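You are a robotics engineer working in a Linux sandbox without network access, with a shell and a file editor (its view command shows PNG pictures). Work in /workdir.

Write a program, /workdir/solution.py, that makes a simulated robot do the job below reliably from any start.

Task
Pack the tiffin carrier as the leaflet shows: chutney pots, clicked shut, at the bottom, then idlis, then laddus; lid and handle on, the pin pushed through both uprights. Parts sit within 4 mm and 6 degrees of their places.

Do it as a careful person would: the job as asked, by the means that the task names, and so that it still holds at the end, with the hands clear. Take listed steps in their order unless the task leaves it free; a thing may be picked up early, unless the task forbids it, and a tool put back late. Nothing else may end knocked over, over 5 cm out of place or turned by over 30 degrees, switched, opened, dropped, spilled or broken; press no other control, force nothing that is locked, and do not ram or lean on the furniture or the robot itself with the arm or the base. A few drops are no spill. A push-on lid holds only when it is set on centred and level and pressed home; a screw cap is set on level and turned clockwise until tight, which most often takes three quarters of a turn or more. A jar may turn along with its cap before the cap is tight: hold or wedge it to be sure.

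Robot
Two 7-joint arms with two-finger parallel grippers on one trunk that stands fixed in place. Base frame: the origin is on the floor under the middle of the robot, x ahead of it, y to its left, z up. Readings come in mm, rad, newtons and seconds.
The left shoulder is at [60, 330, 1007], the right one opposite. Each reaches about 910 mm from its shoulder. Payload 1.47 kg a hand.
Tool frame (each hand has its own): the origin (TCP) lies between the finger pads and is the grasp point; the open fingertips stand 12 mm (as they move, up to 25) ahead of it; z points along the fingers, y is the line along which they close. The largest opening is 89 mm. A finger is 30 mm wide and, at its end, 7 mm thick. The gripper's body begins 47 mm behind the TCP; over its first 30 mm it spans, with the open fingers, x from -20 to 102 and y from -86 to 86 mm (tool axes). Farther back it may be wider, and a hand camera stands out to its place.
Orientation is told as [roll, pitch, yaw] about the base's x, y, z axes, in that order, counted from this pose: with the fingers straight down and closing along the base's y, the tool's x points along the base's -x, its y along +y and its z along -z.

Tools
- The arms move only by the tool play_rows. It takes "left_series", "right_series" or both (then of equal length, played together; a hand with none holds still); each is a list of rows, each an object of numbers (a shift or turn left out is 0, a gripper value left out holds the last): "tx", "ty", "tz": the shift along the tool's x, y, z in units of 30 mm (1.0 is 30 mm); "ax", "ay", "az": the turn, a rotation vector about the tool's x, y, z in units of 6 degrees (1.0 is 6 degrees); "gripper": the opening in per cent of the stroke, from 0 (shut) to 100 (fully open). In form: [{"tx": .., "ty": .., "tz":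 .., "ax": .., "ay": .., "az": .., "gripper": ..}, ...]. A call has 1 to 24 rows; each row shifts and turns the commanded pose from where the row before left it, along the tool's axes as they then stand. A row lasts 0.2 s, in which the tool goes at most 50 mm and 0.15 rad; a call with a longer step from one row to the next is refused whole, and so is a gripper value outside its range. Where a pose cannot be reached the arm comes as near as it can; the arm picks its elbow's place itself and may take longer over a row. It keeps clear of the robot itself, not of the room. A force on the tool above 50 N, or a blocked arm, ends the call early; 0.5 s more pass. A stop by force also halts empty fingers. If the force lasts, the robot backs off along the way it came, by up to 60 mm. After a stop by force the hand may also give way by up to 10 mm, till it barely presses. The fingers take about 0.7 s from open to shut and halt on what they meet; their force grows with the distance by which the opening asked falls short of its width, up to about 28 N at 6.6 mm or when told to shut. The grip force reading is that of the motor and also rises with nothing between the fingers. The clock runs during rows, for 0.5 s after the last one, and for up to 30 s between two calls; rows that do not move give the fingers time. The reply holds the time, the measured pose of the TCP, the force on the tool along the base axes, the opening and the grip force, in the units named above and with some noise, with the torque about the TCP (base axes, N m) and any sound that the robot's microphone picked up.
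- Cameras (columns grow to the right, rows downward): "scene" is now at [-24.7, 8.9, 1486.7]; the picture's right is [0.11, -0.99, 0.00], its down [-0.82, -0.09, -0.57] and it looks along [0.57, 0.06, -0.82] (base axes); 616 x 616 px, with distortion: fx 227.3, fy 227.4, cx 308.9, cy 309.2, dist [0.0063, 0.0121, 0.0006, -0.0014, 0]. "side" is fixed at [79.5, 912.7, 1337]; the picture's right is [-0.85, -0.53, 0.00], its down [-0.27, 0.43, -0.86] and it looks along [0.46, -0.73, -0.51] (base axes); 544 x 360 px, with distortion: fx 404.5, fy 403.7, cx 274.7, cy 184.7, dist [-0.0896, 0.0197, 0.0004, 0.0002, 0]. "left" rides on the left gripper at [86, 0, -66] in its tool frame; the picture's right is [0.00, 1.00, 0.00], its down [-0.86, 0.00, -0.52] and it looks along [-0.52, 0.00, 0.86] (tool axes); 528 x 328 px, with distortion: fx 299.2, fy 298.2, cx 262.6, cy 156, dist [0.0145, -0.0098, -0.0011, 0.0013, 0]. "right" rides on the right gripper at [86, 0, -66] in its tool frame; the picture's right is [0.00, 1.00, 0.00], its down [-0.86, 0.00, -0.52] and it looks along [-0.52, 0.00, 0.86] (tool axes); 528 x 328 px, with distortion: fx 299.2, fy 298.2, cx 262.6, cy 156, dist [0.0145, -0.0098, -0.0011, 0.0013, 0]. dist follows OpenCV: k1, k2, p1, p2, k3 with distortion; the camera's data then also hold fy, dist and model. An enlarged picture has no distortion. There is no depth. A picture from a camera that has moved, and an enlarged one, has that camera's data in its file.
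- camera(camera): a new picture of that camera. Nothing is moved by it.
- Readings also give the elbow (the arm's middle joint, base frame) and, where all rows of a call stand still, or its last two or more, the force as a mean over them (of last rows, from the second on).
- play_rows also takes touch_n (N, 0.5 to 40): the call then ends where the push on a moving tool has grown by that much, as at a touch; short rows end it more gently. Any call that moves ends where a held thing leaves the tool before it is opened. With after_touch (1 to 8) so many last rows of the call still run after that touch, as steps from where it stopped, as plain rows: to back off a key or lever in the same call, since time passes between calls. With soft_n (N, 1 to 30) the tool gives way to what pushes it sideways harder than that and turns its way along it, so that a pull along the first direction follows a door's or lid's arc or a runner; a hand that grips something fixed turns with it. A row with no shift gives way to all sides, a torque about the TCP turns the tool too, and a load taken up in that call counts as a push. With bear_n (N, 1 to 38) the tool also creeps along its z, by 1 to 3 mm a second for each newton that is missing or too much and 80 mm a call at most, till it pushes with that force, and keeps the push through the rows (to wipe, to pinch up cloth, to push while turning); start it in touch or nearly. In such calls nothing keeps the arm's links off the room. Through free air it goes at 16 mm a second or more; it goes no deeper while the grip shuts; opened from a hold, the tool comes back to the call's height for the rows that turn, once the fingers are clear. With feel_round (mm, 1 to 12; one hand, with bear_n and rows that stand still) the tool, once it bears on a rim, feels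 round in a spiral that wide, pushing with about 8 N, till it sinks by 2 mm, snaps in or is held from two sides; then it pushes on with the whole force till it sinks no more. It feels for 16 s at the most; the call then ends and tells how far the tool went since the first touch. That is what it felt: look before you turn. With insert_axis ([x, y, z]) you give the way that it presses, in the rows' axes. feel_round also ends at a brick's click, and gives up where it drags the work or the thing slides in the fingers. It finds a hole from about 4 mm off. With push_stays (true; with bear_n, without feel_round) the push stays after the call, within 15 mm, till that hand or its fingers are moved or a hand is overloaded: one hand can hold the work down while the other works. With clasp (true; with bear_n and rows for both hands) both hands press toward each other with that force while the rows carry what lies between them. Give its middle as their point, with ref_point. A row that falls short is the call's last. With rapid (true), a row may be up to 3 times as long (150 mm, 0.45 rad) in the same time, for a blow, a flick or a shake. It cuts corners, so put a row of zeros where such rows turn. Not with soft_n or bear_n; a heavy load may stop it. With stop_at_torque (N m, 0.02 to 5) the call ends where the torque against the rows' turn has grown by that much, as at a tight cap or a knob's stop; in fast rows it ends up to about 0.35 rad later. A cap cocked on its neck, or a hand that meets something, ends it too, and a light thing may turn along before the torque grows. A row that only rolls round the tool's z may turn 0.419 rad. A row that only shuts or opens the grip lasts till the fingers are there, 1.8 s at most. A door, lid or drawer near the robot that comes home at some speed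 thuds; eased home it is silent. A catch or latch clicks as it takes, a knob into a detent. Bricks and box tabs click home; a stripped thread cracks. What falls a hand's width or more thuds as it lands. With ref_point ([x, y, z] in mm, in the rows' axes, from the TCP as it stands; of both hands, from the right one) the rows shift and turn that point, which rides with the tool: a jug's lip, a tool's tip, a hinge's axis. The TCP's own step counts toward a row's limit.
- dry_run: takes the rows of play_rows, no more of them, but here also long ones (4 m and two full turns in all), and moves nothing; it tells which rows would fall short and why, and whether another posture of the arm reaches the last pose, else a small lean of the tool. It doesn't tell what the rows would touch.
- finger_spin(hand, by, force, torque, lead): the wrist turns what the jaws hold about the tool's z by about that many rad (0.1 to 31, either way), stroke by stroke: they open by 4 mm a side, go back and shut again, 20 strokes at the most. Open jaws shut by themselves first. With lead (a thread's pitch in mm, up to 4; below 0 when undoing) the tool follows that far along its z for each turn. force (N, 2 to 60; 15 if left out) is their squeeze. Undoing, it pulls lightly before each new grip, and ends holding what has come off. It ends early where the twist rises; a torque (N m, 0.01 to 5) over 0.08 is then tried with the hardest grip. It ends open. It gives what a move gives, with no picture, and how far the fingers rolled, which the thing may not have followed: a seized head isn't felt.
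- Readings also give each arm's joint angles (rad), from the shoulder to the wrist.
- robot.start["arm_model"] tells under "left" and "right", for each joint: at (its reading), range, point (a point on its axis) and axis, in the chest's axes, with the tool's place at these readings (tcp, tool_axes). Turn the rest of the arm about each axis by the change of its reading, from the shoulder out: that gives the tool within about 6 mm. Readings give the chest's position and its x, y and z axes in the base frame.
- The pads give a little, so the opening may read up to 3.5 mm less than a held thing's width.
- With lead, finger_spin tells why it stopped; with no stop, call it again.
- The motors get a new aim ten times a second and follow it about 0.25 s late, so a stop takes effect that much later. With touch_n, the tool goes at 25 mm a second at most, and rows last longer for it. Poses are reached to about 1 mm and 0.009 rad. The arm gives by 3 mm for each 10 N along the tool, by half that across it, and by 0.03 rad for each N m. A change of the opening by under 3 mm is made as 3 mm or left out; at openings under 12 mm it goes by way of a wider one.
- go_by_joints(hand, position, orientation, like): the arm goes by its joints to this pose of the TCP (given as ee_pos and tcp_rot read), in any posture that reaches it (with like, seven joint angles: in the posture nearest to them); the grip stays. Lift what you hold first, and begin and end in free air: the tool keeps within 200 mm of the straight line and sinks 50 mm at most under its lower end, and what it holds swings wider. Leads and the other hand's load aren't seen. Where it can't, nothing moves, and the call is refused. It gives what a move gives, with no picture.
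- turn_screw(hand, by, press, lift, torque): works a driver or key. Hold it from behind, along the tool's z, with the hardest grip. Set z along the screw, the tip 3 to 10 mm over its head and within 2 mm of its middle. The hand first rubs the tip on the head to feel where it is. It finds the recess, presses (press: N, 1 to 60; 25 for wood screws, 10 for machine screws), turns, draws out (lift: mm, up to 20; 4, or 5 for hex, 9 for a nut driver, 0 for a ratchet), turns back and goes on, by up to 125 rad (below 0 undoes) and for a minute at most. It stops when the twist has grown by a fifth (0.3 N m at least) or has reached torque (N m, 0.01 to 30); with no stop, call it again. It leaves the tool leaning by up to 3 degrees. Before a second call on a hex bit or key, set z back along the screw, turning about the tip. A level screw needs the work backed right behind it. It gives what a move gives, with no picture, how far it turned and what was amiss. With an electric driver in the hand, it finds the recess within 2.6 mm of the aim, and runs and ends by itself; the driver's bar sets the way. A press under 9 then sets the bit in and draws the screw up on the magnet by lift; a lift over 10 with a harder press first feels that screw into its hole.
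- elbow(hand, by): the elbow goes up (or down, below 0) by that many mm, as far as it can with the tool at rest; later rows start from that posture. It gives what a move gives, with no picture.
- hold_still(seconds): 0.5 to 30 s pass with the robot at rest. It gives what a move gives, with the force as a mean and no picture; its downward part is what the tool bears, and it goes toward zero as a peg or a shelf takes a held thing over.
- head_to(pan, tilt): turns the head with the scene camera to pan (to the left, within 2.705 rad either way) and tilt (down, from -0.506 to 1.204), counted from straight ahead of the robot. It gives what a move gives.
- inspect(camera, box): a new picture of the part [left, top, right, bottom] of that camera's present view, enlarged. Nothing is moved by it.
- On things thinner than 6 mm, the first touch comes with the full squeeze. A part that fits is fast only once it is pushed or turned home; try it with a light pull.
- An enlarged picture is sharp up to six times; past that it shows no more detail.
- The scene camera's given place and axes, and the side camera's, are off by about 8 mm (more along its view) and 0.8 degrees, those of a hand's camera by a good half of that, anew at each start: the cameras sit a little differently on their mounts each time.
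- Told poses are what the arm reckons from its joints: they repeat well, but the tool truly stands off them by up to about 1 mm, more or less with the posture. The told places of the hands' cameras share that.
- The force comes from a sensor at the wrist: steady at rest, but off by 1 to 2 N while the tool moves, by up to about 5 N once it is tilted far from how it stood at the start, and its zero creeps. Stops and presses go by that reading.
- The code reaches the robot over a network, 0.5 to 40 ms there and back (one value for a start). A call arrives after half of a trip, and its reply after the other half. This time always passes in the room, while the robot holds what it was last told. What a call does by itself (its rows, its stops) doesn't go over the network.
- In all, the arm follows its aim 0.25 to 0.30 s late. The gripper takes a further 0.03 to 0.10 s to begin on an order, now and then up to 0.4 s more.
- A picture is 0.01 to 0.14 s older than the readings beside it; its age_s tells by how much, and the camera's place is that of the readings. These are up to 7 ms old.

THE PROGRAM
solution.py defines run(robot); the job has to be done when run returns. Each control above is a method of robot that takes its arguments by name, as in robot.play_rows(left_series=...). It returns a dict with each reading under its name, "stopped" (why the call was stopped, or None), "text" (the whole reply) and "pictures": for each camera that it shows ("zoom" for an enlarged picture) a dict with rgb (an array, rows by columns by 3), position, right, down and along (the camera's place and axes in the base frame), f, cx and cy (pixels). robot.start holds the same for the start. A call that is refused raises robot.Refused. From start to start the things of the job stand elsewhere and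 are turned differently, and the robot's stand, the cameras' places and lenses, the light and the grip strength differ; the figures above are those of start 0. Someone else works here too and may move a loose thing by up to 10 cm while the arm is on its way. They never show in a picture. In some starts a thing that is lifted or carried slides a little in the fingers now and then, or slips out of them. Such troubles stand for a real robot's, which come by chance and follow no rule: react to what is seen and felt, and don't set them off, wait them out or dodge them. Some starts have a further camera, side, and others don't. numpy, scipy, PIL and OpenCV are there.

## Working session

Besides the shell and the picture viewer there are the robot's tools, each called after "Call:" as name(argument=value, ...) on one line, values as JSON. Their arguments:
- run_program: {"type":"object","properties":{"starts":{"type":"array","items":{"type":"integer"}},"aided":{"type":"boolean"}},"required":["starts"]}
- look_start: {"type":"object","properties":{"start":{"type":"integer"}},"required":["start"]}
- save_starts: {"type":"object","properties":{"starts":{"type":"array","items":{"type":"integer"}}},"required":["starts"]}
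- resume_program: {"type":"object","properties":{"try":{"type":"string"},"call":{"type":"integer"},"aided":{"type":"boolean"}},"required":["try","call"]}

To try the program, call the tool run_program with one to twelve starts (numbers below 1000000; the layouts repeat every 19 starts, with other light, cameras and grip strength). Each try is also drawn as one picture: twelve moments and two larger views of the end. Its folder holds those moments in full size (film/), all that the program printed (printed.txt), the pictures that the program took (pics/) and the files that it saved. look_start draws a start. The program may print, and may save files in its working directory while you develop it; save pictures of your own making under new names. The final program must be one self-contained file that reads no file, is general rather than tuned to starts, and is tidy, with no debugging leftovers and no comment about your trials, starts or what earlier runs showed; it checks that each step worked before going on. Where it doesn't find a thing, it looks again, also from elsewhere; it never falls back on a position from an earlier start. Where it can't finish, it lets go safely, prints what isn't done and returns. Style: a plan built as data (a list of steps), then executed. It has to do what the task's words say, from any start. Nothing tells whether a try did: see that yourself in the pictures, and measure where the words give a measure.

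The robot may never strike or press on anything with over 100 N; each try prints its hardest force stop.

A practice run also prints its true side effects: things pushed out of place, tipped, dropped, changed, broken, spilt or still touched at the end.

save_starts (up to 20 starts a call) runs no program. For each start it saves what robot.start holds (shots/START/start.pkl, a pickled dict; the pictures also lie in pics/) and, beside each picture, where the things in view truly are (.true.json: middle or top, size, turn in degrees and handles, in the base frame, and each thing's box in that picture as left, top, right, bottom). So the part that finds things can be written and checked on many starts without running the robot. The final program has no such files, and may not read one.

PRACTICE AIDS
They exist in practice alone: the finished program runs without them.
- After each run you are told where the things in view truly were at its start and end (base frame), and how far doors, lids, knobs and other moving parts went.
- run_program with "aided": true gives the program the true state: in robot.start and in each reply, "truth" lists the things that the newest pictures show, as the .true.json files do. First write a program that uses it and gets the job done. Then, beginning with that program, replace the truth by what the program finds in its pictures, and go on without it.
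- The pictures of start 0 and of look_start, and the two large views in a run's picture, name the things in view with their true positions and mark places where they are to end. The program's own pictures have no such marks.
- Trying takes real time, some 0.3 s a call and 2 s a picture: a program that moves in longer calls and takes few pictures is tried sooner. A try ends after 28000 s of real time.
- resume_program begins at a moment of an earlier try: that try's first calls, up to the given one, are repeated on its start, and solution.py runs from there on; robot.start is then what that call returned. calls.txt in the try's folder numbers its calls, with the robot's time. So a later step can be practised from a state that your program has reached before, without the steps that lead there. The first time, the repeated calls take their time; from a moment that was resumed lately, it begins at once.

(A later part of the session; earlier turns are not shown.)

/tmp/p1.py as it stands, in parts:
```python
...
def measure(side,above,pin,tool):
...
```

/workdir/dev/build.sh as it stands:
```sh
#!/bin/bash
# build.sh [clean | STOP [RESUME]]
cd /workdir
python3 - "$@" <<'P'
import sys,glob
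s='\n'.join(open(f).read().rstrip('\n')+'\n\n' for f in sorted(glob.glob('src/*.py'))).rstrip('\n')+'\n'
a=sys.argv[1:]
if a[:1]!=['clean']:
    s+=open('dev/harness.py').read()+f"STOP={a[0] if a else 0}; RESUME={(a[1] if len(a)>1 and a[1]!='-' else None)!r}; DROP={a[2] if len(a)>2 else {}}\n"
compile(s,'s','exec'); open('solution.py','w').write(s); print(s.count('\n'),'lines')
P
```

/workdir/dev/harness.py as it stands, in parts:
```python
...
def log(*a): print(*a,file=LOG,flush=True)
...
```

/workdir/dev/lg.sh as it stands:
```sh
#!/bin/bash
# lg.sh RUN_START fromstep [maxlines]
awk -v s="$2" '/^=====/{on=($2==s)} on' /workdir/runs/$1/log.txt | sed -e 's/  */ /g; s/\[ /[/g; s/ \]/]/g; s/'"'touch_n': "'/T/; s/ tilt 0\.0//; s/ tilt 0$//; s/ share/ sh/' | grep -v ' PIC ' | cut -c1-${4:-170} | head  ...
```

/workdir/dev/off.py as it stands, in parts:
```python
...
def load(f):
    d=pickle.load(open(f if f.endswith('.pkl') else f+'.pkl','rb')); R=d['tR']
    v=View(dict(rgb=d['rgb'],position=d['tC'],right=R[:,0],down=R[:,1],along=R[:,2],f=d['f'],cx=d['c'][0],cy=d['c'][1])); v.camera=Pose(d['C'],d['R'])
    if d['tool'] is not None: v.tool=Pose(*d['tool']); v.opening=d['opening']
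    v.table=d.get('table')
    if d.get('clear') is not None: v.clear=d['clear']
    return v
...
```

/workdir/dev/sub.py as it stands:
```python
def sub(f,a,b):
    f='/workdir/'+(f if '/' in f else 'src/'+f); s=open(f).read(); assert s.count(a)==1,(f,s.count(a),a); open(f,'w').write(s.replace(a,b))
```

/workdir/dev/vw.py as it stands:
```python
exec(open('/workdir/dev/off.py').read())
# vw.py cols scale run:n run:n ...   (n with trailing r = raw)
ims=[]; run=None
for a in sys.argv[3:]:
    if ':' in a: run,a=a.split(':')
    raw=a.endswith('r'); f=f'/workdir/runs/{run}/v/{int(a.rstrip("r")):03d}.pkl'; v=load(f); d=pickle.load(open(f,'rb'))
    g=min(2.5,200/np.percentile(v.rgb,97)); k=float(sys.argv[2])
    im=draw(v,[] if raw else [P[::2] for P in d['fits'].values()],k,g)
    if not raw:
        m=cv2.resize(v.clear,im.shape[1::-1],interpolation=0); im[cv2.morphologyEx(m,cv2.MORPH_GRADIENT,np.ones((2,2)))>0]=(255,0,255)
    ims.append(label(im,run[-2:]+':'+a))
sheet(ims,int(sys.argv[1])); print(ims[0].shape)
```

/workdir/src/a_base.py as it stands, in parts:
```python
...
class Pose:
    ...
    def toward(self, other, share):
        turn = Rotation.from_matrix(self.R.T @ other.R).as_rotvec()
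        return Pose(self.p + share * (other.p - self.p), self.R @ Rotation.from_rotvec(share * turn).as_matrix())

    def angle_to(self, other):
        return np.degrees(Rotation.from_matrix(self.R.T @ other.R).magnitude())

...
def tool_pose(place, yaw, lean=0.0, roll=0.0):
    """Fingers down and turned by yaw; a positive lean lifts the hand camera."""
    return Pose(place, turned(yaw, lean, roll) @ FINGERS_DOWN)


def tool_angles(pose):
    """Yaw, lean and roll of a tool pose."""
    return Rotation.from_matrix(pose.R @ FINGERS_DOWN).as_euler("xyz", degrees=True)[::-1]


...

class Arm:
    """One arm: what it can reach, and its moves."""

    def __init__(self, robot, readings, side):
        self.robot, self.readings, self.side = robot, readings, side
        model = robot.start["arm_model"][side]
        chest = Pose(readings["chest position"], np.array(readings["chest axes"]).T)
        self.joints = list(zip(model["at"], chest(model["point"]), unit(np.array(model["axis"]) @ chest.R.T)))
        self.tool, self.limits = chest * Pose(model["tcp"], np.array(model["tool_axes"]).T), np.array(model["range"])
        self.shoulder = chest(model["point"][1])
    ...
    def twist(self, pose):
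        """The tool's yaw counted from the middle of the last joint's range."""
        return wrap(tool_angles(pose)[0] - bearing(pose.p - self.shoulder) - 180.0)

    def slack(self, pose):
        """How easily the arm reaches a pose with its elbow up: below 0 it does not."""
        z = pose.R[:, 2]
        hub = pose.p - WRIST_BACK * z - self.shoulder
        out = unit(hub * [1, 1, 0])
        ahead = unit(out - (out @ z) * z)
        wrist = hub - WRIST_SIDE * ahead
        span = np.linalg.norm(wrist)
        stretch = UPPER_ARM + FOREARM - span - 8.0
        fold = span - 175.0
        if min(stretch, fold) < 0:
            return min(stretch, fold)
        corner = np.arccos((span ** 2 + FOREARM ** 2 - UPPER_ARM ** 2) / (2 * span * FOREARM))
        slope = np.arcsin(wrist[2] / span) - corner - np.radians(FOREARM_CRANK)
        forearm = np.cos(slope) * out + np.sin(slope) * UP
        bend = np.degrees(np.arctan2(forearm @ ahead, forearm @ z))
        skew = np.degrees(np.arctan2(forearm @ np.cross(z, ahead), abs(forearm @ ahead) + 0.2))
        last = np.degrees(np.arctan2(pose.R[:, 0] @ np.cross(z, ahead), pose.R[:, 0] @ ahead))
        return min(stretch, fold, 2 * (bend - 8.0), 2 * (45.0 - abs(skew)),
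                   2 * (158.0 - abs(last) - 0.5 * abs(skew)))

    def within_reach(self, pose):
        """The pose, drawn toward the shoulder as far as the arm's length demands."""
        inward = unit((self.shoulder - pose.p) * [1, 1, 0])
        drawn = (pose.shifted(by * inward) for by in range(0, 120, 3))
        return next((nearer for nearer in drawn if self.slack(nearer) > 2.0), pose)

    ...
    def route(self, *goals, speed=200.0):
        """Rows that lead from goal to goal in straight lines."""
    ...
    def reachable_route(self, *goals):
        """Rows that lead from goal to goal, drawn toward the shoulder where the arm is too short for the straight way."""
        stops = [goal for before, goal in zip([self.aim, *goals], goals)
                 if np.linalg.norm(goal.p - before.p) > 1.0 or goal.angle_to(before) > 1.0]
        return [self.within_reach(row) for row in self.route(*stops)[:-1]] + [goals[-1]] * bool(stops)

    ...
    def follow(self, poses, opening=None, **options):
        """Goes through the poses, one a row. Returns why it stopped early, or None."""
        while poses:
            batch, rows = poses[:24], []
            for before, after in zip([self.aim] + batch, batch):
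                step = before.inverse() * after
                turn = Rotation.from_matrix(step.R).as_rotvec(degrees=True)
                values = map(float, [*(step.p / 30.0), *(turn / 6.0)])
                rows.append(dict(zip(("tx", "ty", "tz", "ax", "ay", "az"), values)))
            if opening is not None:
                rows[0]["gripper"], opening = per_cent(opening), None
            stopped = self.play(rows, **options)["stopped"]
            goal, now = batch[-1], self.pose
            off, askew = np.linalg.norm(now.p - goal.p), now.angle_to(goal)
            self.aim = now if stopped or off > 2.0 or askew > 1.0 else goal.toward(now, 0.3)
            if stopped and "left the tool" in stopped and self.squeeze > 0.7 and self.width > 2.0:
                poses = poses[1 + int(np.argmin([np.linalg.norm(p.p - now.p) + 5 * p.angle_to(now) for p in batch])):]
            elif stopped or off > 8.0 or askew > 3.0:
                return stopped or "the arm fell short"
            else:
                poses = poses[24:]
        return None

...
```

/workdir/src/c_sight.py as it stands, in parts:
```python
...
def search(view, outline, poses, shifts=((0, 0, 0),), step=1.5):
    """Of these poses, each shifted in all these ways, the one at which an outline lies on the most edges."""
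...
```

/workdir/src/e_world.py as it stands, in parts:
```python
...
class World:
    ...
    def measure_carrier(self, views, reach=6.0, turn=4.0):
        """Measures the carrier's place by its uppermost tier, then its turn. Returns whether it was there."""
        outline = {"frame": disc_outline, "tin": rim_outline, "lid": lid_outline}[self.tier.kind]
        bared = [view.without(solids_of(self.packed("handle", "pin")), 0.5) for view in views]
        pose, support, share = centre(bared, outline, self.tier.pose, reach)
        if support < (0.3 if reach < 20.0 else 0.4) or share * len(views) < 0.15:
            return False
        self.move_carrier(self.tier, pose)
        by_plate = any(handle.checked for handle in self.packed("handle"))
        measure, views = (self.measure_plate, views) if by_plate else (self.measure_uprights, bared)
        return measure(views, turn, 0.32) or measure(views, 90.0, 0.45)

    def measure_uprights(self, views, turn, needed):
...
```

```bash
cd /workdir; cat > /tmp/k1.py <<'P'
import pickle,sys,numpy as np
src='\n'.join(open('/workdir/src/'+f).read() for f in ('a_base.py',))
exec(src)
np.set_printoptions(precision=1,suppress=True,linewidth=200)
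d=pickle.load(open('/workdir/runs/053_start113/kin.pkl','rb'))
class R: start=d['start']
rd=dict(d['start']); print(rd['left_ee_pos'],rd['left_tcp_rot'],rd['left_joint angles'])
for c in d['calls']:
    print(c['n'],c['name'],c['h'],np.degrees(c['q']),c['p'],c['rot'],c['elbow'])
    h=c['h']; rd[h+'_joint angles']=c['q']; rd[h+'_ee_pos']=c['p']; rd[h+'_tcp_rot']=c['rot']
arm=Arm(R,rd,'left')
home=np.array([380.,340,1200]); print(arm.twist(arm.pose), arm.slack(arm.pose))
goal=tool_pose(home,120.0 if arm.twist(arm.pose)<0 else 240.0)
for a,b in zip(arm.route(goal),arm.reachable_route(goal)): print(a.p,tool_angles(a),round(arm.slack(a),1),b.p)
P
python3 /tmp/k1.py
```

```text
[420.1, 193.5, 1011.3] [0.0, 0.0, 0.0] [1.358, -0.494, -0.833, 2.213, -0.374, 1.295, -2.447]
1 play_rows right [ 11.6 -24.9  -8.9 101.6  -3.8 102.9 -57.3] [379.7, -340.2, 1200.4] [0.002, 0.002, -2.096] [-13.0, -352.9, 1294.9]
2 play_rows left [  77.6  -28.6  -46.1  123.2  -20.7   78.2 -140.4] [419.8, 193.6, 1036.8] [0.0, -0.002, 0.0] [73.9, 444.0, 1282.0]
3 go_by_joints left [  15.1  -18.5    4.9  124.1    1.5   74.1 -160.8] [419.8, 193.6, 1036.9] [0.0, -0.004, -0.003] [17.0, 337.2, 1301.0]
-159.40854207498188 -2.731885486719375
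[ 418.9  197.  1040.6] [ 2.6 -0.2  0. ] 2.0 [ 328.9  230.3 1040.6]
[ 417.1  203.7 1048.1] [ 8.1 -0.2 -0. ] 11.3 [ 417.1  203.7 1048.1]
[ 414.8  212.1 1057.5] [15.  -0.2  0. ] 22.9 [ 414.8  212.1 1057.5]
[ 412.5  220.5 1066.9] [21.9 -0.2  0. ] 34.5 [ 412.5  220.5 1066.9]
[ 410.2  228.9 1076.3] [28.8 -0.2  0. ] 46.0 [ 410.2  228.9 1076.3]
[ 407.9  237.4 1085.6] [35.7 -0.2 -0. ] 57.5 [ 407.9  237.4 1085.6]
[ 405.6  245.8 1095. ] [42.6 -0.1 -0. ] 68.9 [ 405.6  245.8 1095. ]
[ 403.3  254.2 1104.4] [49.6 -0.1  0. ] 80.2 [ 403.3  254.2 1104.4]
[ 401.   262.6 1113.8] [56.5 -0.1  0. ] 90.0 [ 401.   262.6 1113.8]
[ 398.8  271.  1123.1] [63.4 -0.1  0. ] 90.0 [ 398.8  271.  1123.1]
[ 396.5  279.4 1132.5] [70.3 -0.1 -0. ] 90.0 [ 396.5  279.4 1132.5]
[ 394.2  287.8 1141.9] [77.2 -0.1  0. ] 90.0 [ 394.2  287.8 1141.9]
[ 391.9  296.2 1151.3] [84.1 -0.1  0. ] 90.0 [ 391.9  296.2 1151.3]
[ 389.6  304.7 1160.6] [91.  -0.1  0. ] 90.0 [ 389.6  304.7 1160.6]
[ 387.3  313.1 1170. ] [97.9 -0.   0. ] 90.0 [ 387.3  313.1 1170. ]
[ 385.   321.5 1179.4] [104.8  -0.    0. ] 90.0 [ 385.   321.5 1179.4]
[ 382.7  329.9 1188.8] [111.7  -0.    0. ] 90.0 [ 382.7  329.9 1188.8]
[ 380.9  336.6 1196.3] [117.2  -0.   -0. ] 90.0 [ 380.9  336.6 1196.3]
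[ 380.  340. 1200.] [120.   0.   0.] 90.0 [ 380.  340. 1200.]
```

```bash
cd /workdir; grep -n "=====\|TROUBLE\|  plan " runs/053_start94/log.txt | cut -c1-200 | sed -n 4,70p; dev/lg.sh 053_start94 4 24 200
```

```text
74:  plan tin [569.9 277.7 740.4] ('left', array([121.6,   0. ,   0. ]), array([66.9,  0. ,  0. ]), np.float64(1.4)) 0.2 s
123:===== 3 pack pot 1 try 0 call 77 t 122.8 cpu 16
124:  plan pot [401.1 107.2 740.4] ('left', array([-82.6,   0. ,   0. ]), array([175.3,   0. ,   0. ]), np.float64(3.4)) 3.1 s
178:===== 4 pack pot 2 try 0 call 106 t 169.8 cpu 21
179:  plan pot [439.5 203.  740.4] ('left', array([157.4,  -8. ,   0. ]), array([115.3,  -8. ,   0. ]), np.float64(7.1)) 2.8 s
192:!!! TROUBLE the left hand was stopped on its way: stopped in row 6 (left hand): the held thing left the tool; the commanded pose is now the measured one
193:===== 4 pack pot 2 try 1 call 114 t 185.5 cpu 24
215:  plan pot [425.7 319.7 740.4] ('left', array([172.6,  -8. ,   0. ]), array([115.3,  -8. ,   0. ]), np.float64(9.3)) 2.9 s
269:===== 5 pack pot 3 try 0 call 147 t 236.6 cpu 34
274:  plan pot [638.2 450.  740.4] ('left', array([-127.4,  -12. ,    0. ]), array([-124.9,  -12. ,    0. ]), np.float64(10.9)) 2.9 s
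282:!!! TROUBLE the pot is not where it was
283:===== 5 pack pot 3 try 1 call 154 t 249.1 cpu 37
347:!!! TROUBLE no pot was found
348:===== 5 pack pot 3 try 2 call 192 t 302.4 cpu 44
410:!!! TROUBLE no pot was found
411:===== 5 pack pot 3 try 3 call 228 t 355.9 cpu 53
478:!!! TROUBLE no pot was found
479:===== 5 pack pot 3 try 4 call 269 t 418.6 cpu 63
542:!!! TROUBLE no pot was found
543:===== 5 pack pot 3 try 5 call 306 t 476.0 cpu 71
608:!!! TROUBLE no pot was found
609:===== 5 pack pot 3 try 6 call 345 t 532.9 cpu 81
635:  plan pot [508.2  94.8 748.4] None 2.7 s
636:!!! TROUBLE no hand can bring the pot to its place
637:===== 5 pack pot 3 try 7 call 352 t 548.1 cpu 91
661:  plan pot [513.8  91.8 748.4] None 3.0 s
662:!!! TROUBLE no hand can bring the pot to its place
===== 4 pack pot 2 try 0 call 106 t 169.8 cpu 21
 plan pot [439.5 203. 740.4] ('left', array([157.4, -8. , 0.]), array([115.3, -8. , 0.]), np.float64(7.1)) 2.8 s
107 play l 7 t 174.9 [444.4 201.3 961.] [157.6 -8.2 0.1] F [-0.3 -0.3 0.2] w 59.6 0.1 E83,318,1303 
108 play l 6 t 176.6 [443.9 201. 832.1] [157.2 -8.1 -0.1] F [0. -0.2 0.1] w 59.6 0.0 E138,308,1293 
109 hold [0.0, -0.2, -0.1] 0.0 [-0.1, -0.2, -0.2] 0.0 
 fit pot [441.1 203.8 740.4] yaw 67.4 d [1.6 0.8 0.] sup 0.84 sh 1.00 ERR pot [0.1 -0.2 0.4] -18
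 fit pot [442. 203.6 740.4] yaw 67.4 d [-0.2 0.1 0.] sup 0.84 sh 1.00 ERR pot [1. -0.4 0.4] -18
111 play l 10 {T4.0} t 181.0 [445.5 202.3 776.9] [157.2 -8.1 -0.1] F [0. 0. 0.2] w 59.6 0.1 E174,302,1280 
 short -0.4
112 play l 2 t 182.4 [445.5 202.3 777.] [157.2 -8.1 -0.1] F [0.1 0.1 0.] w 44.0 27.5 E174,302,1280 
113 play l 5 t 183.9 [445.8 202.2 831.7] [157.2 -8.1 -0.1] F [0. -0.1 -0.6] w 44.0 27.6 E139,307,1293 
114 play l 6 t 185.5 [446.1 202.4 969.5] [157.2 -8. 0.] F [0.1 0. 0.3] w 0.0 12.4 E81,318,1304 ['heard: thud', 'stopped in row 6 the held thing left the tool; the commanded p']
!!! TROUBLE the left hand was stopped on its way: stopped in row 6 (left hand): the held thing left the tool; the commanded pose is now the measured one
===== 4 pack pot 2 try 1 call 114 t 185.5 cpu 24
115 play l 9 t 187.9 [379.4 340.1 1200.3] [119.8 0. -0.2] F [-0.1 -0.6 0.1] w 0.0 16.5 E-13,348,1294 
 fit rim [517.1 60.4 744.4] yaw -94.7 d [-1. 0.2 0.] sup 0.87 sh 0.33 ERR tin [-0.9 -0.6 0.4] 0
 fit rim [517.1 60.4 744.4] yaw -94.7 d [0.2 -0.4 0.] sup 0.87 sh 0.33 ERR tin [-0.9 -0.6 0.4] 0
 fit upright [516.3 61. 740.4] yaw -96.1 d [-0.2 -0.4 0.] sup 0.51 sh 0.33 ERR frame [-1.7 0. 0.4] -1
119 play l 11 t 196.4 [520.8 67.6 1024.7] [60.1 20. 0.2] F [0. -0.2 -0.1] w 88.8 0.0 E164,287,1282 
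120 hold [-0.2, 0.1, 0.2] 0.1 [-0.2, -0.3, -0.4] 0.0 
 fit rim [518.1 60.9 744.4] yaw -96.2 d [1.1 0.5 0.] sup 0.91 sh 1.00 ERR tin [0.1 -0.1 0.4] -1
 fit rim [518.1 60.9 744.4] yaw -96.2 d [-0.4 0. 0.] sup 0.91 sh 1.00 ERR tin [0.1 -0.1 0.4] -1
 fit upright [518. 61.9 740.4] yaw -94.7 d [-0.2 -0.1 0.] sup 0.61 sh 1.00 ERR frame [0. 0.9 0.4] 0
 fit pot [546.9 57.8 748.4] yaw -34.4 d [-0.7 -0.5 0.] sup 0.68 sh 1.00 ERR pot [-1.1 0.8 0.4] 5
```

View /workdir/runs/053_start94/film.png

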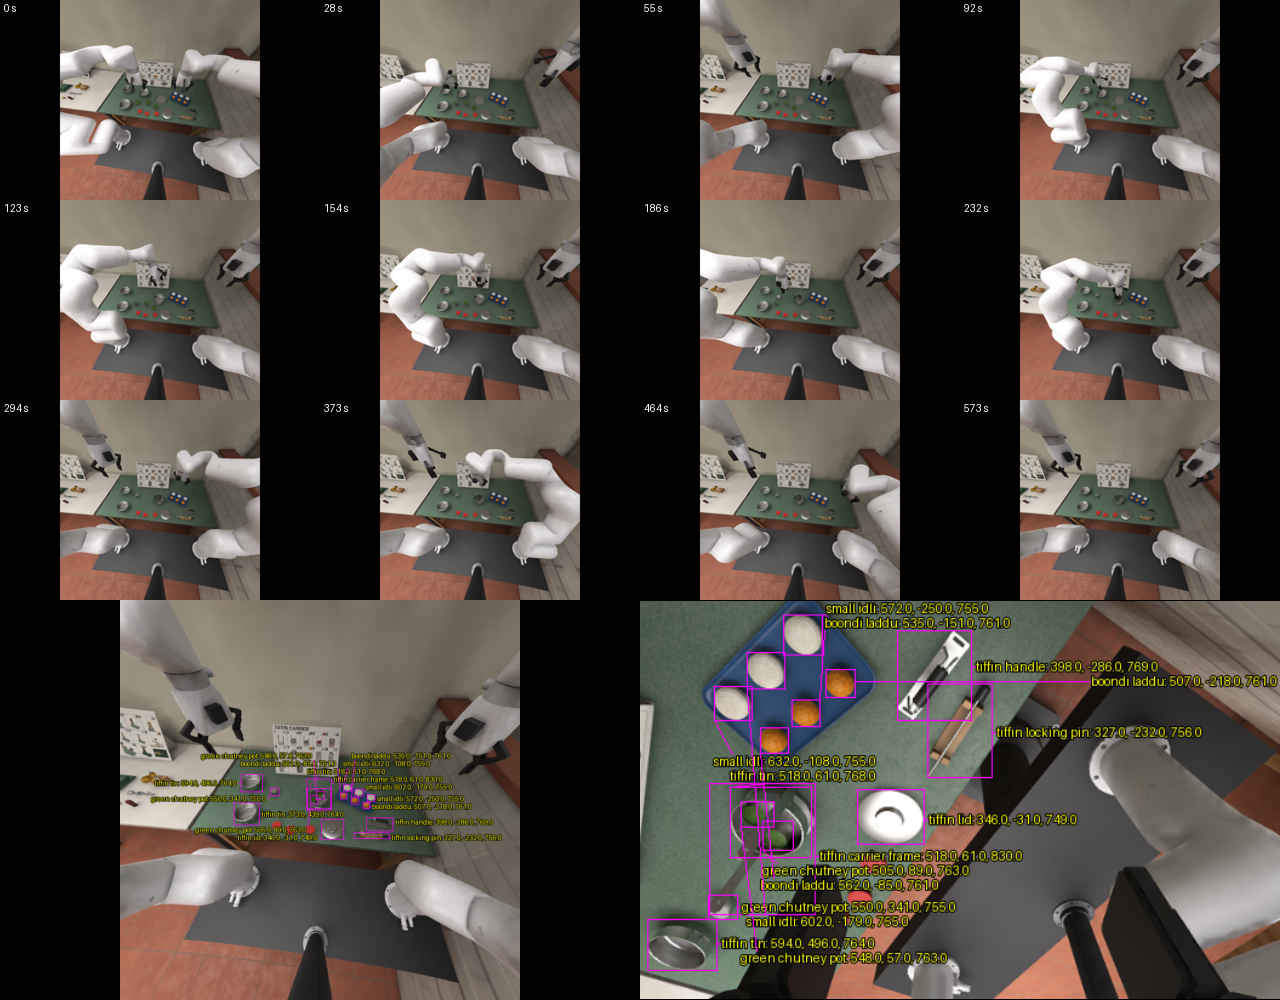

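```bash
cd /workdir; cat > /tmp/d1.py <<'P'
import glob,re,pickle,os,numpy as np
runs=sorted(r for r in glob.glob('/workdir/runs/*') if os.path.exists(r+'/log.txt'))
n=0
for r in runs:
    L=open(r+'/log.txt').read().split('\n')
    steps=sum(l.startswith('=====') for l in L)
    if any(l.startswith('DROP') for l in L): continue
    n+=steps/22
    step=''
    for i,l in enumerate(L):
        if l.startswith('====='): step=l[6:].split(' try')[0]
        if 'TROUBLE' in l and ('slipped' in l or 'left the tool' in l or 'not in the fingers' in l):
            prev=[x for x in L[max(0,i-12):i] if re.match(r'\d+ play',x)]
            if not prev: continue
            call=int(prev[-1].split()[0])
            lost=next((x for x in prev if 'thud' in x or 'left the tool' in x),prev[-1])
            z=re.search(r't [\d.]+ \[([^\]]*)\]',lost).group(1).split()
            vs=[v for v in sorted(glob.glob(r+'/v/*.pkl')) if call<int(v[-7:-4])<call+12]
            odd=set()
            for v in vs:
                try: T=pickle.load(open(v,'rb'))['truth']
                except Exception: continue
                if not T: continue
                T=T['things'] if isinstance(T,dict) else T
                for t in T:
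                    if t['tilt']>10 and not ('pin' in t['name'] and abs(t['tilt']-90)<10): odd.add((t['name'].split()[-1],round(t['tilt'],-1)))
            print(r[-12:].strip('/s'),step[:22],'z',z[2],'thud' if 'thud' in lost else '',odd or '')
print(n)
P
python3 /tmp/d1.py; du -sh runs; df -h . | tail -1
```

```text
027_start21 5 pack pot 3 call 98 t z 850.2 thud 
034_start19 14 put tin 3 in the fr z 979.8  
035_start40 10 put tin 2 in the fr z 982.4  
035_start44 6 click on cap 1 call  z 818.5  
035_start44 19 put the handle on c z 854.9  
035_start45 2 put tin 1 in the fra z 980.  
035_start45 2 put tin 1 in the fra z 981.1  
040_start41 11 pack idli 1 z 876.  
040_start41 17 pack laddu 3 z 923.7  
040_start47 3 pack pot 1 z 969.5 thud 
040_start50 19 put the handle on z 854.9  
040_start51 5 pack pot 3 z 832.1  
041_start52 14 put tin 3 in the fr z 981.6 thud 
041_start52 14 put tin 3 in the fr z 968.3 thud 
042_start55 18 put the lid on z 968.5 thud 
042_start55 18 put the lid on z 967.7 thud 
042_start58 19 put the handle on z 981.7 thud 
042_start61 16 pack laddu 2 z 966.9 thud {('laddu', 140)}
042_start62 3 pack pot 1 z 832.2  
042_start63 6 click on cap 1 z 958.2 thud 
042_start63 18 put the lid on z 968.9 thud {('lid', 70)}
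050_start58 5 pack pot 3 z 969.8 thud 
050_start63 19 put the handle on z 964.2  
050_start72 2 put tin 1 in the fra z 982.8  {('tin', 70), ('tin', 20)}
050_start72 2 put tin 1 in the fra z 856.6 thud {('tin', 70)}
050_start72 3 pack pot 1 z 841.7 thud 
050_start72 12 pack idli 2 z 830.1  
052_start100 19 put the handle on z 992.9 thud 
052_start94 10 put tin 2 in the fr z 982.4 thud 
052_start94 19 put the handle on z 975.5  {('handle', 100)}
052_start98 3 pack pot 1 z 834.  
052_start98 4 pack pot 2 z 917.9  
053_start101 12 pack idli 2 z 829.3  
053_start101 19 put the handle on z 990. thud 
053_start104 8 click on cap 3 z 822.  
053_start108 14 put tin 3 in the fr z 981.9 thud 
053_start94 4 pack pot 2 z 969.5 thud {('pot', 180)}
77.72727272727276
16G	runs
/dev/vda        252G   18G   64G  22% /
```

```bash
cd /workdir; dev/lg.sh 053_start104 1 90 170; sed -n 312,333p src/g_job.py
```

```text
===== 1 stand the frame within reach try 0 call 51 t 67.7 cpu 14
52 play l 13 t 82.3 [653.1 107. 987.7] [-124.7 0.1 -0.3] F [-0.4 0. 0.1] w 26.1 0.1 E249,244,1218 
53 hold [-0.4, -0.1, -0.1] 0.0 [-0.1, 0.2, -0.3] 0.0 
 fit disc [704. 70.5 740.4] yaw -34.9 d [0.4 -0.4 0.] sup 0.94 sh 1.00 ERR frame [2. -0.5 0.4] 0
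 fit disc [704. 70.5 740.4] yaw -34.9 d [0.4 -0.4 0.] sup 0.94 sh 1.00 ERR frame [2. -0.5 0.4] 0
 fit upright [704. 70.5 740.4] yaw -36.1 d [-0. 0. 0.] sup 0.31 sh 1.00 ERR frame [2. -0.5 0.4] -1
 fit upright [704. 70.5 740.4] yaw -36.1 d [-0. 0. 0.] sup 0.31 sh 1.00 ERR frame [2. -0.5 0.4] -1
!!! TROUBLE the carrier is not where it was
===== 1 stand the frame within reach try 1 call 54 t 83.3 cpu 15
55 play l 13 t 87.2 [380.7 341.8 1198.8] [-120.3 -0.1 0.5] F [-0.1 -0.1 -0.3] w 26.1 0.0 E-10,378,1292 
56 play l 1 t 88.0 [380.1 339.7 1200.4] [-119.8 0.1 -0.3] F [-0.1 0.1 -0.2] w 26.1 0.0 E-9,377,1293 
 fit disc [703.7 70.8 740.4] yaw -34.9 d [-0.3 0.3 0.] sup 0.76 sh 0.33 ERR frame [1.7 -0.2 0.4] 0
 fit disc [703.7 70.8 740.4] yaw -34.9 d [0.3 0.3 0.] sup 0.76 sh 0.33 ERR frame [1.7 -0.2 0.4] 0
 fit upright [703.7 70.8 740.4] yaw -35.1 d [0. -0. 0.] sup 0.54 sh 0.27 ERR frame [1.7 -0.2 0.4] -0
60 play l 13 t 98.9 [652.4 106.3 987.1] [-125.1 0. -0.3] F [-0.2 -0.2 0.1] w 26.1 0.0 E249,244,1220 
61 hold [-0.2, -0.2, 0.0] 0.2 [-0.6, -0.2, 0.1] 0.1 
 fit disc [704.1 70.3 740.4] yaw -35.1 d [0.4 -0.6 0.] sup 0.94 sh 1.00 ERR frame [2.1 -0.7 0.4] -0
 fit disc [704.1 70.3 740.4] yaw -35.1 d [0.4 -0.6 0.] sup 0.94 sh 1.00 ERR frame [2.1 -0.7 0.4] -0
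 fit upright [704.1 70.3 740.4] yaw -36.2 d [-0. 0. 0.] sup 0.31 sh 1.00 ERR frame [2.1 -0.7 0.4] -1
 fit upright [704.1 70.3 740.4] yaw -36.2 d [-0. 0. 0.] sup 0.31 sh 1.00 ERR frame [2.1 -0.7 0.4] -1
!!! TROUBLE the carrier is not where it was
===== 1 stand the frame within reach try 2 call 62 t 100.0 cpu 24
63 play l 13 t 103.8 [380.5 340.8 1199.5] [-120. -0.1 -0.1] F [0. -0.4 -0.1] w 26.1 0.1 E-9,376,1293 
 fit disc [703.7 70.9 740.4] yaw -35.1 d [-0.4 0.6 0.] sup 0.76 sh 0.33 ERR frame [1.7 -0.1 0.4] -0
 fit disc [703.7 70.9 740.4] yaw -35.1 d [0.2 0. 0.] sup 0.76 sh 0.33 ERR frame [1.7 -0.1 0.4] -0
 fit upright [703.7 70.9 740.4] yaw -35.1 d [0. -0. 0.] sup 0.55 sh 0.27 ERR frame [1.7 -0.1 0.4] -0
67 play l 13 t 114.7 [653. 106.4 988.4] [-125.1 0.2 0.1] F [-0.1 -0.3 -0.6] w 26.1 0.0 E247,243,1220 
68 hold [-0.2, -0.3, -0.2] 0.0 [-0.1, -0.2, -0.2] 0.0 
 fit disc [703.9 70.6 740.4] yaw -35.1 d [0.2 -0.3 0.] sup 0.94 sh 1.00 ERR frame [1.9 -0.4 0.4] -0
 fit disc [703.9 70.6 740.4] yaw -35.1 d [0.7 -0.3 0.] sup 0.94 sh 1.00 ERR frame [1.9 -0.4 0.4] -0
 fit upright [703.9 70.6 740.4] yaw -36.2 d [-0. 0. 0.] sup 0.31 sh 1.00 ERR frame [1.9 -0.4 0.4] -1
 fit upright [703.9 70.6 740.4] yaw -36.2 d [-0. 0. 0.] sup 0.31 sh 1.00 ERR frame [1.9 -0.4 0.4] -1
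!!! TROUBLE the carrier is not where it was
===== 1 stand the frame within reach try 3 call 69 t 115.7 cpu 32
70 play l 13 t 119.4 [381.8 341. 1201.2] [-120.1 -0.1 -0.1] F [-0.2 -0.4 -0.2] w 26.1 0.0 E-7,377,1293 
71 play l 1 t 120.2 [379.9 339.6 1200.3] [-120.1 -0.1 -0.2] F [-0.2 -0.4 -0.3] w 26.1 0.1 E-9,377,1293 
 fit disc [703.6 70.9 740.4] yaw -35.1 d [-0.3 0.4 0.] sup 0.75 sh 0.33 ERR frame [1.6 -0.1 0.4] -0
 fit disc [703.6 70.9 740.4] yaw -35.1 d [0.3 0.4 0.] sup 0.75 sh 0.33 ERR frame [1.6 -0.1 0.4] -0
 fit upright [703.6 70.9 740.4] yaw -35.1 d [0. -0. 0.] sup 0.54 sh 0.27 ERR frame [1.6 -0.1 0.4] -0
75 play l 13 t 130.2 [652.8 106.6 988.4] [-124.9 0. -0.1] F [-0.2 0.2 0.] w 26.1 0.2 E248,244,1220 
76 hold [0.0, -0.2, -0.1] 0.2 [-0.4, -0.3, 0.1] 0.0 
 fit disc [704. 70.2 740.4] yaw -35.1 d [0.4 -0.7 0.] sup 0.94 sh 1.00 ERR frame [2. -0.8 0.4] -0
 fit disc [704. 70.2 740.4] yaw -35.1 d [0.4 -0.7 0.] sup 0.94 sh 1.00 ERR frame [2. -0.8 0.4] -0
 fit upright [704. 70.2 740.4] yaw -36.1 d [-0. 0. 0.] sup 0.32 sh 1.00 ERR frame [2. -0.8 0.4] -1
78 play l 1 t 132.3 [653.8 106.9 957.5] [-125.9 0. -0.2] F [-0.3 -0.2 -0.6] w 26.1 0.1 E248,238,1219 
79 hold [-0.1, -0.2, -0.3] 0.0 [-0.1, 0.0, -0.2] 0.1 
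 fit disc [704.1 70.4 740.4] yaw -36.1 d [0.1 0.2 0.] sup 0.95 sh 1.00 ERR frame [2.1 -0.6 0.4] -1
 fit disc [704.1 70.4 740.4] yaw -36.1 d [0.6 -0.3 0.] sup 0.95 sh 1.00 ERR frame [2.1 -0.6 0.4] -1
 fit upright [704.1 70.5 740.4] yaw -36.1 d [-0. 0. 0.] sup 0.43 sh 0.96 ERR frame [2.1 -0.5 0.4] -1
81 play l 9 {T4.0} t 136.3 [653.8 107.1 913.1] [-125.9 0. -0.1] F [-0.1 -0.1 -0.2] w 26.1 0.1 E252,236,1213 
 short 0.2
82 play l 2 t 137.7 [653.9 107.5 913.2] [-126.2 0. -0.1] F [0.3 1.1 0.] w 3.1 25.8 E252,236,1215 
83 play l 20 t 142.3 [619.4 99. 918.9] [-179.8 0.1 0.2] F [-0.3 -0.1 -4.1] w 2.7 25.7 E229,254,1240 
84 play l 8 {T4.0} t 144.1 [619.2 98.6 913.] [-179.8 0.1 0.5] F [0.5 -0.5 -2.3] w 2.7 25.6 E230,255,1239 ['stopped in row 7 ']
 short 1.1
85 play l 2 t 145.2 [619.2 98.5 912.9] [-179.8 0. 0.] F [0.1 -0.1 -0.4] w 26.1 0.1 E231,254,1238 
86 play l 4 t 146.8 [618.8 97.5 989.3] [-179.8 0.1 0.] F [-0.1 -0.3 -0.1] w 26.1 0.1 E222,257,1244 
87 hold [-0.2, -0.5, 0.0] 0.1 [-0.2, -0.2, -0.3] 0.0 
 fit disc [619.3 36.1 740.4] yaw -89.8 d [-0.1 -0.4 0.] sup 0.96 sh 1.00 ERR frame [1.3 -0.9 0.4] 0
 fit disc [619.3 36.1 740.4] yaw -89.8 d [-0.1 -0.4 0.] sup 0.96 sh 1.00 ERR frame [1.3 -0.9 0.4] 0
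 fit upright [619.3 36.2 740.4] yaw -90.5 d [-0. 0. 0.] sup 0.57 sh 1.00 ERR frame [1.3 -0.8 0.4] -0
            return [self.placed[step]]
        if not world.loose(step.kind):
            self._look_around(step.kind)
        if not world.loose(step.kind):
            if self.lost_at is not None and apart(self.lost_at, world.frame.pose.p) < 150.0 and not world.packed("lid"):
                self._carry(carrier_spot(world, self.arms, self.lost_at))
            raise Trouble(f"no {step.kind} was found")
        return sorted(world.loose(step.kind), key=lambda thing: apart(thing.pose.p, world.seat(step).p))

    def _choose(self, step, arms):
        """The easiest way for one of these arms to do a step; a thing that is out of reach is fetched first."""
        world, things, seat = self.world, self._candidates(step), self.world.seat(step)
        for thing in things:
            if move := plan_move(world, arms, thing, seat, self.poses[step]):
                self.poses[step] += [thing.pose * move.grasp, seat * move.spin * move.grasp]
                return move
        for place in free_spots(world, self.arms, things[0])[:12:3] if step not in self.placed else ():
            fetch = plan_move(world, self.arms, things[0], place)
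            if fetch and plan_move(world, arms, Thing(step.kind, place * fetch.spin), seat):
                self._pick(fetch)
                self._set_down(place * fetch.spin)
                if move := plan_move(world, arms, things[0], seat):
```

```bash
cd /workdir; python3 dev/vw.py 2 1.0 053_start104:54 54r 80 88 2>&1 | tail -2; python3 - <<'P'
import re,glob,numpy as np
v=[]
for f in sorted(glob.glob('/workdir/runs/05[023]*/log.txt')):
    L=open(f).read().split('\n'); step=''
    for i,l in enumerate(L):
        if l.startswith('====='): step=l[6:].split(' try')[0]
        m=re.match(r'\s+fit upright.*sup (\S+) share (\S+)(.*)',l)
        if m and float(m.group(2))>0.25: v.append((float(m.group(1)),float(m.group(2)),f[-20:-8],step,m.group(3)))
v.sort(); print(len(v))
for x in v[:32]: print(x)
P
```

```text
(328, 528, 3)
1381
(0.17, 0.44, '/052_start86', '17 pack laddu 3', ' ERR frame [-2.1 -0.6  0. ] -3 tilt 0')
(0.19, 0.5, '053_start108', '14 put tin 3 in the frame', ' ERR frame [-1.5 -0.   0.2] -2 tilt 0')
(0.2, 0.37, '053_start106', '16 pack laddu 2', ' ERR frame [-0.4  0.5 -0.2] 0 tilt 0')
(0.26, 0.56, '/050_start72', '12 pack idli 2', ' ERR frame [-0.8 -0.3  0.5] 2 tilt 0')
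(0.3, 0.67, '053_start108', '14 put tin 3 in the frame', ' ERR frame [-1.7 -0.8  0.2] -2 tilt 0')
(0.31, 1.0, '053_start104', '1 stand the frame within reach', ' ERR frame [ 1.9 -0.4  0.4] -1 tilt 0')
(0.31, 1.0, '053_start104', '1 stand the frame within reach', ' ERR frame [ 1.9 -0.4  0.4] -1 tilt 0')
(0.31, 1.0, '053_start104', '1 stand the frame within reach', ' ERR frame [ 2.  -0.5  0.4] -1 tilt 0')
(0.31, 1.0, '053_start104', '1 stand the frame within reach', ' ERR frame [ 2.  -0.5  0.4] -1 tilt 0')
(0.31, 1.0, '053_start104', '1 stand the frame within reach', ' ERR frame [ 2.1 -0.7  0.4] -1 tilt 0')
(0.31, 1.0, '053_start104', '1 stand the frame within reach', ' ERR frame [ 2.1 -0.7  0.4] -1 tilt 0')
(0.32, 1.0, '053_start104', '1 stand the frame within reach', ' ERR frame [ 2.  -0.8  0.4] -1 tilt 0')
(0.36, 0.59, '053_start101', '12 pack idli 2', ' ERR frame [-0.6 -0.6  0.2] -0 tilt 0')
(0.39, 1.0, '/052_start99', '14 put tin 3 in the frame', ' ERR frame [-0.1  0.9  0.2] -0 tilt 0')
(0.4, 0.36, '/052_start93', '13 pack idli 3', ' ERR frame [-0.7  0.6  0.1] 0 tilt 0')
(0.41, 0.47, '/050_start57', '2 put tin 1 in the frame', ' ERR frame [-0.7  1.1  0.1] 0 tilt 0')
(0.41, 0.5, '/050_start72', '2 put tin 1 in the frame', ' ERR frame [-0.9  0.6  0.5] -0 tilt 0')
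(0.41, 0.57, '/050_start57', '7 click on cap 2', ' ERR frame [-0.3 -0.1  0.1] -0 tilt 0')
(0.41, 0.79, '/050_start58', '19 put the handle on', ' ERR frame [-0.1 -0.4 -0.2] 0 tilt 0')
(0.43, 0.96, '053_start104', '1 stand the frame within reach', ' ERR frame [ 2.1 -0.5  0.4] -1 tilt 0')
(0.45, 1.0, '/050_start81', '14 put tin 3 in the frame', ' ERR frame [-0.6  0.6  0.6] -0 tilt 0')
(0.45, 1.0, '/052_start93', '1 stand the frame within reach', ' ERR frame [-1.   0.   0.1] -0 tilt 0')
(0.46, 0.71, '/050_start78', '16 pack laddu 2', ' ERR frame [-0.1  0.6  0.3] 0 tilt 0')
(0.46, 1.0, '/050_start83', '19 put the handle on', ' ERR frame [0.  0.7 0.2] 1 tilt 0')
(0.46, 1.0, '053_start102', '1 stand the frame within reach', ' ERR frame [0.  1.9 0.2] 1 tilt 0')
(0.47, 0.28, '/052_start99', '16 pack laddu 2', ' ERR frame [ 0.5 -0.2  0.2] -0 tilt 0')
(0.47, 0.29, '/050_start83', '16 pack laddu 2', ' ERR frame [-0.2  1.2  0.2] 1 tilt 0')
(0.47, 0.59, '/050_start78', '12 pack idli 2', ' ERR frame [-0.8 -0.3  0.3] -0 tilt 0')
(0.47, 0.64, '/052_start99', '12 pack idli 2', ' ERR frame [ 0.9 -1.2  0.2] -0 tilt 0')
(0.47, 0.7, '/052_start94', '2 put tin 1 in the frame', ' ERR frame [ 0.4 -0.2 -0. ] -0 tilt 0')
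(0.47, 1.0, '/050_start57', '1 stand the frame within reach', ' ERR frame [0.  0.9 0.1] 0 tilt 0')
(0.47, 1.0, '/050_start72', '15 pack laddu 1', ' ERR frame [ 0.2 -0.9  0.5] -1 tilt 0')
```

View /tmp/a.png

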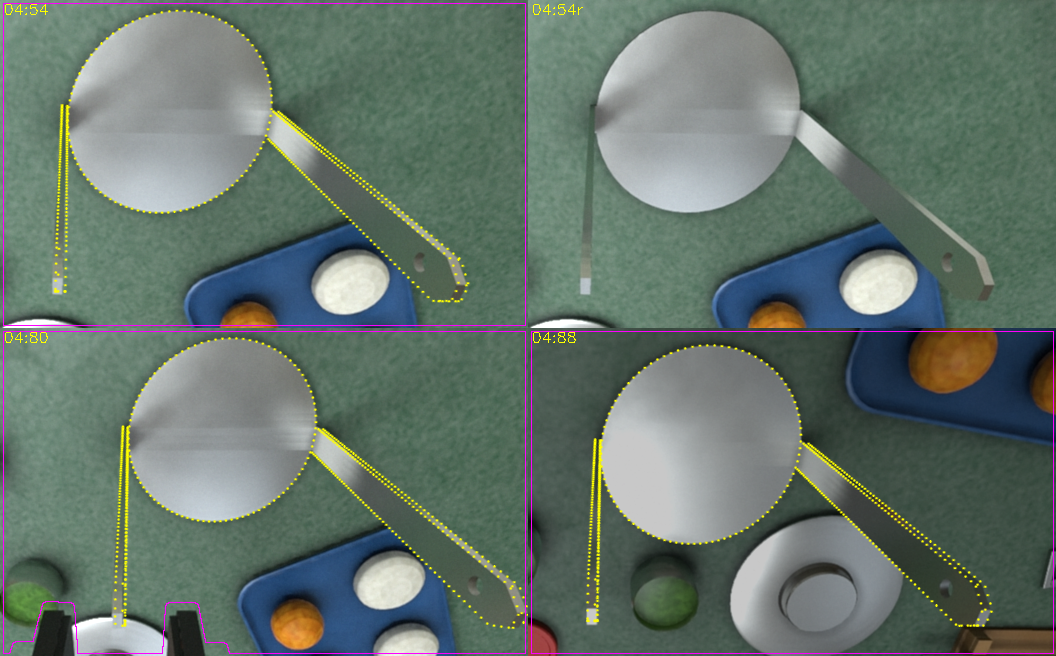

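```bash
cd /workdir; python3 - <<'P'
exec(open('dev/sub.py').read())
sub('e_world.py','''        return measure(views, turn, 0.32) or measure(views, 90.0, 0.45)
''','''        return measure(views, turn, 0.32) or measure(views, 90.0, 0.45) or measure(views, turn, 0.22)
''')
sub('a_base.py','''    def slack(self, pose):
        """How easily the arm reaches a pose with its elbow up: below 0 it does not."""''','''    def slack(self, pose, twist_limit=158.0):
        """How easily the arm reaches a pose with its elbow up: below 0 it does not."""''')
sub('a_base.py','''        return min(stretch, fold, 2 * (bend - 8.0), 2 * (45.0 - abs(skew)),
                   2 * (158.0 - abs(last) - 0.5 * abs(skew)))
''','''        return min(stretch, fold, 2 * (bend - 8.0), 2 * (45.0 - abs(skew)), 2 * (twist_limit - abs(last) - 0.5 * abs(skew)))
''')
sub('a_base.py','''if self.slack(nearer) > 2.0), pose)''','''if self.slack(nearer, np.inf) > 2.0), pose)''')
sub('a_base.py','''        """Goes through the poses, one a row. Returns why it stopped early, or None."""
        while poses:
            batch, rows = poses[:24], []
''','''        """Goes through the poses, one a row unless that is too long. Returns why it stopped early, or None."""
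        while poses:
            poses = [row for before, after in zip([self.aim] + poses, poses) for row in split(before, after)]
            batch, rows = poses[:24], []
''')
sub('a_base.py','''class Arm:
''','''def split(start, goal):
    """The fewest rows that lead from one pose to another."""
    count = 1 + int(max(np.linalg.norm(goal.p - start.p) / 49.0, goal.angle_to(start) / 8.5))
    return [start.toward(goal, row / count) for row in range(1, count + 1)]


class Arm:
''')
P
sed -n 55,95p src/a_base.py; python3 /tmp/k1.py | sed -n 5,8p
```

```text
    return Rotation.from_euler("xyz", [roll, pitch, yaw], degrees=True).as_matrix()


@dataclass
class Pose:
    """A place p and axes R (columns). `a * b` chains poses, `a(points)` carries points over."""
    p: np.ndarray
    R: np.ndarray = field(default_factory=lambda: np.eye(3))

    def __post_init__(self):
        self.p = np.array(self.p, float)

    def __mul__(self, other):
        return Pose(self.p + self.R @ other.p, self.R @ other.R)

    def __call__(self, points):
        return self.p + np.asarray(points, float) @ self.R.T

    def inverse(self):
        back = np.linalg.inv(self.R)
        return Pose(-back @ self.p, back)

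    def shifted(self, by):
        return Pose(self.p + by, self.R)

    def raised(self, by):
        return self.shifted(by * UP)

    def toward(self, other, share):
        turn = Rotation.from_matrix(self.R.T @ other.R).as_rotvec()
        return Pose(self.p + share * (other.p - self.p), self.R @ Rotation.from_rotvec(share * turn).as_matrix())

    def angle_to(self, other):
        return np.degrees(Rotation.from_matrix(self.R.T @ other.R).magnitude())

    @property
    def yaw(self):
        return bearing(self.R[:, 0])

    @property
    def tilt(self):
-159.40854207498188 -2.731885486719375
[ 418.9  197.  1040.6] [ 2.6 -0.2  0. ] 2.0 [ 418.9  197.  1040.6]
[ 417.1  203.7 1048.1] [ 8.1 -0.2 -0. ] 11.3 [ 417.1  203.7 1048.1]
[ 414.8  212.1 1057.5] [15.  -0.2  0. ] 22.9 [ 414.8  212.1 1057.5]
```

```bash
cd /workdir; grep -c leant runs/053*/log.txt | tr '\n' ' '; dev/build.sh 0; rm -rf runs/0[0-3]*/v runs/0[0-3]*/pics runs/0[0-3]*/film
```

```text
runs/053_start101/log.txt:0 runs/053_start102/log.txt:0 runs/053_start104/log.txt:0 runs/053_start105/log.txt:0 runs/053_start106/log.txt:0 runs/053_start107/log.txt:0 runs/053_start108/log.txt:0 runs/053_start109/log.txt:0 runs/053_start110/log.txt:0 runs/053_start112/log.txt:0 runs/053_start113/log.txt:0 runs/053_start94/log.txt:0 2435 lines
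```

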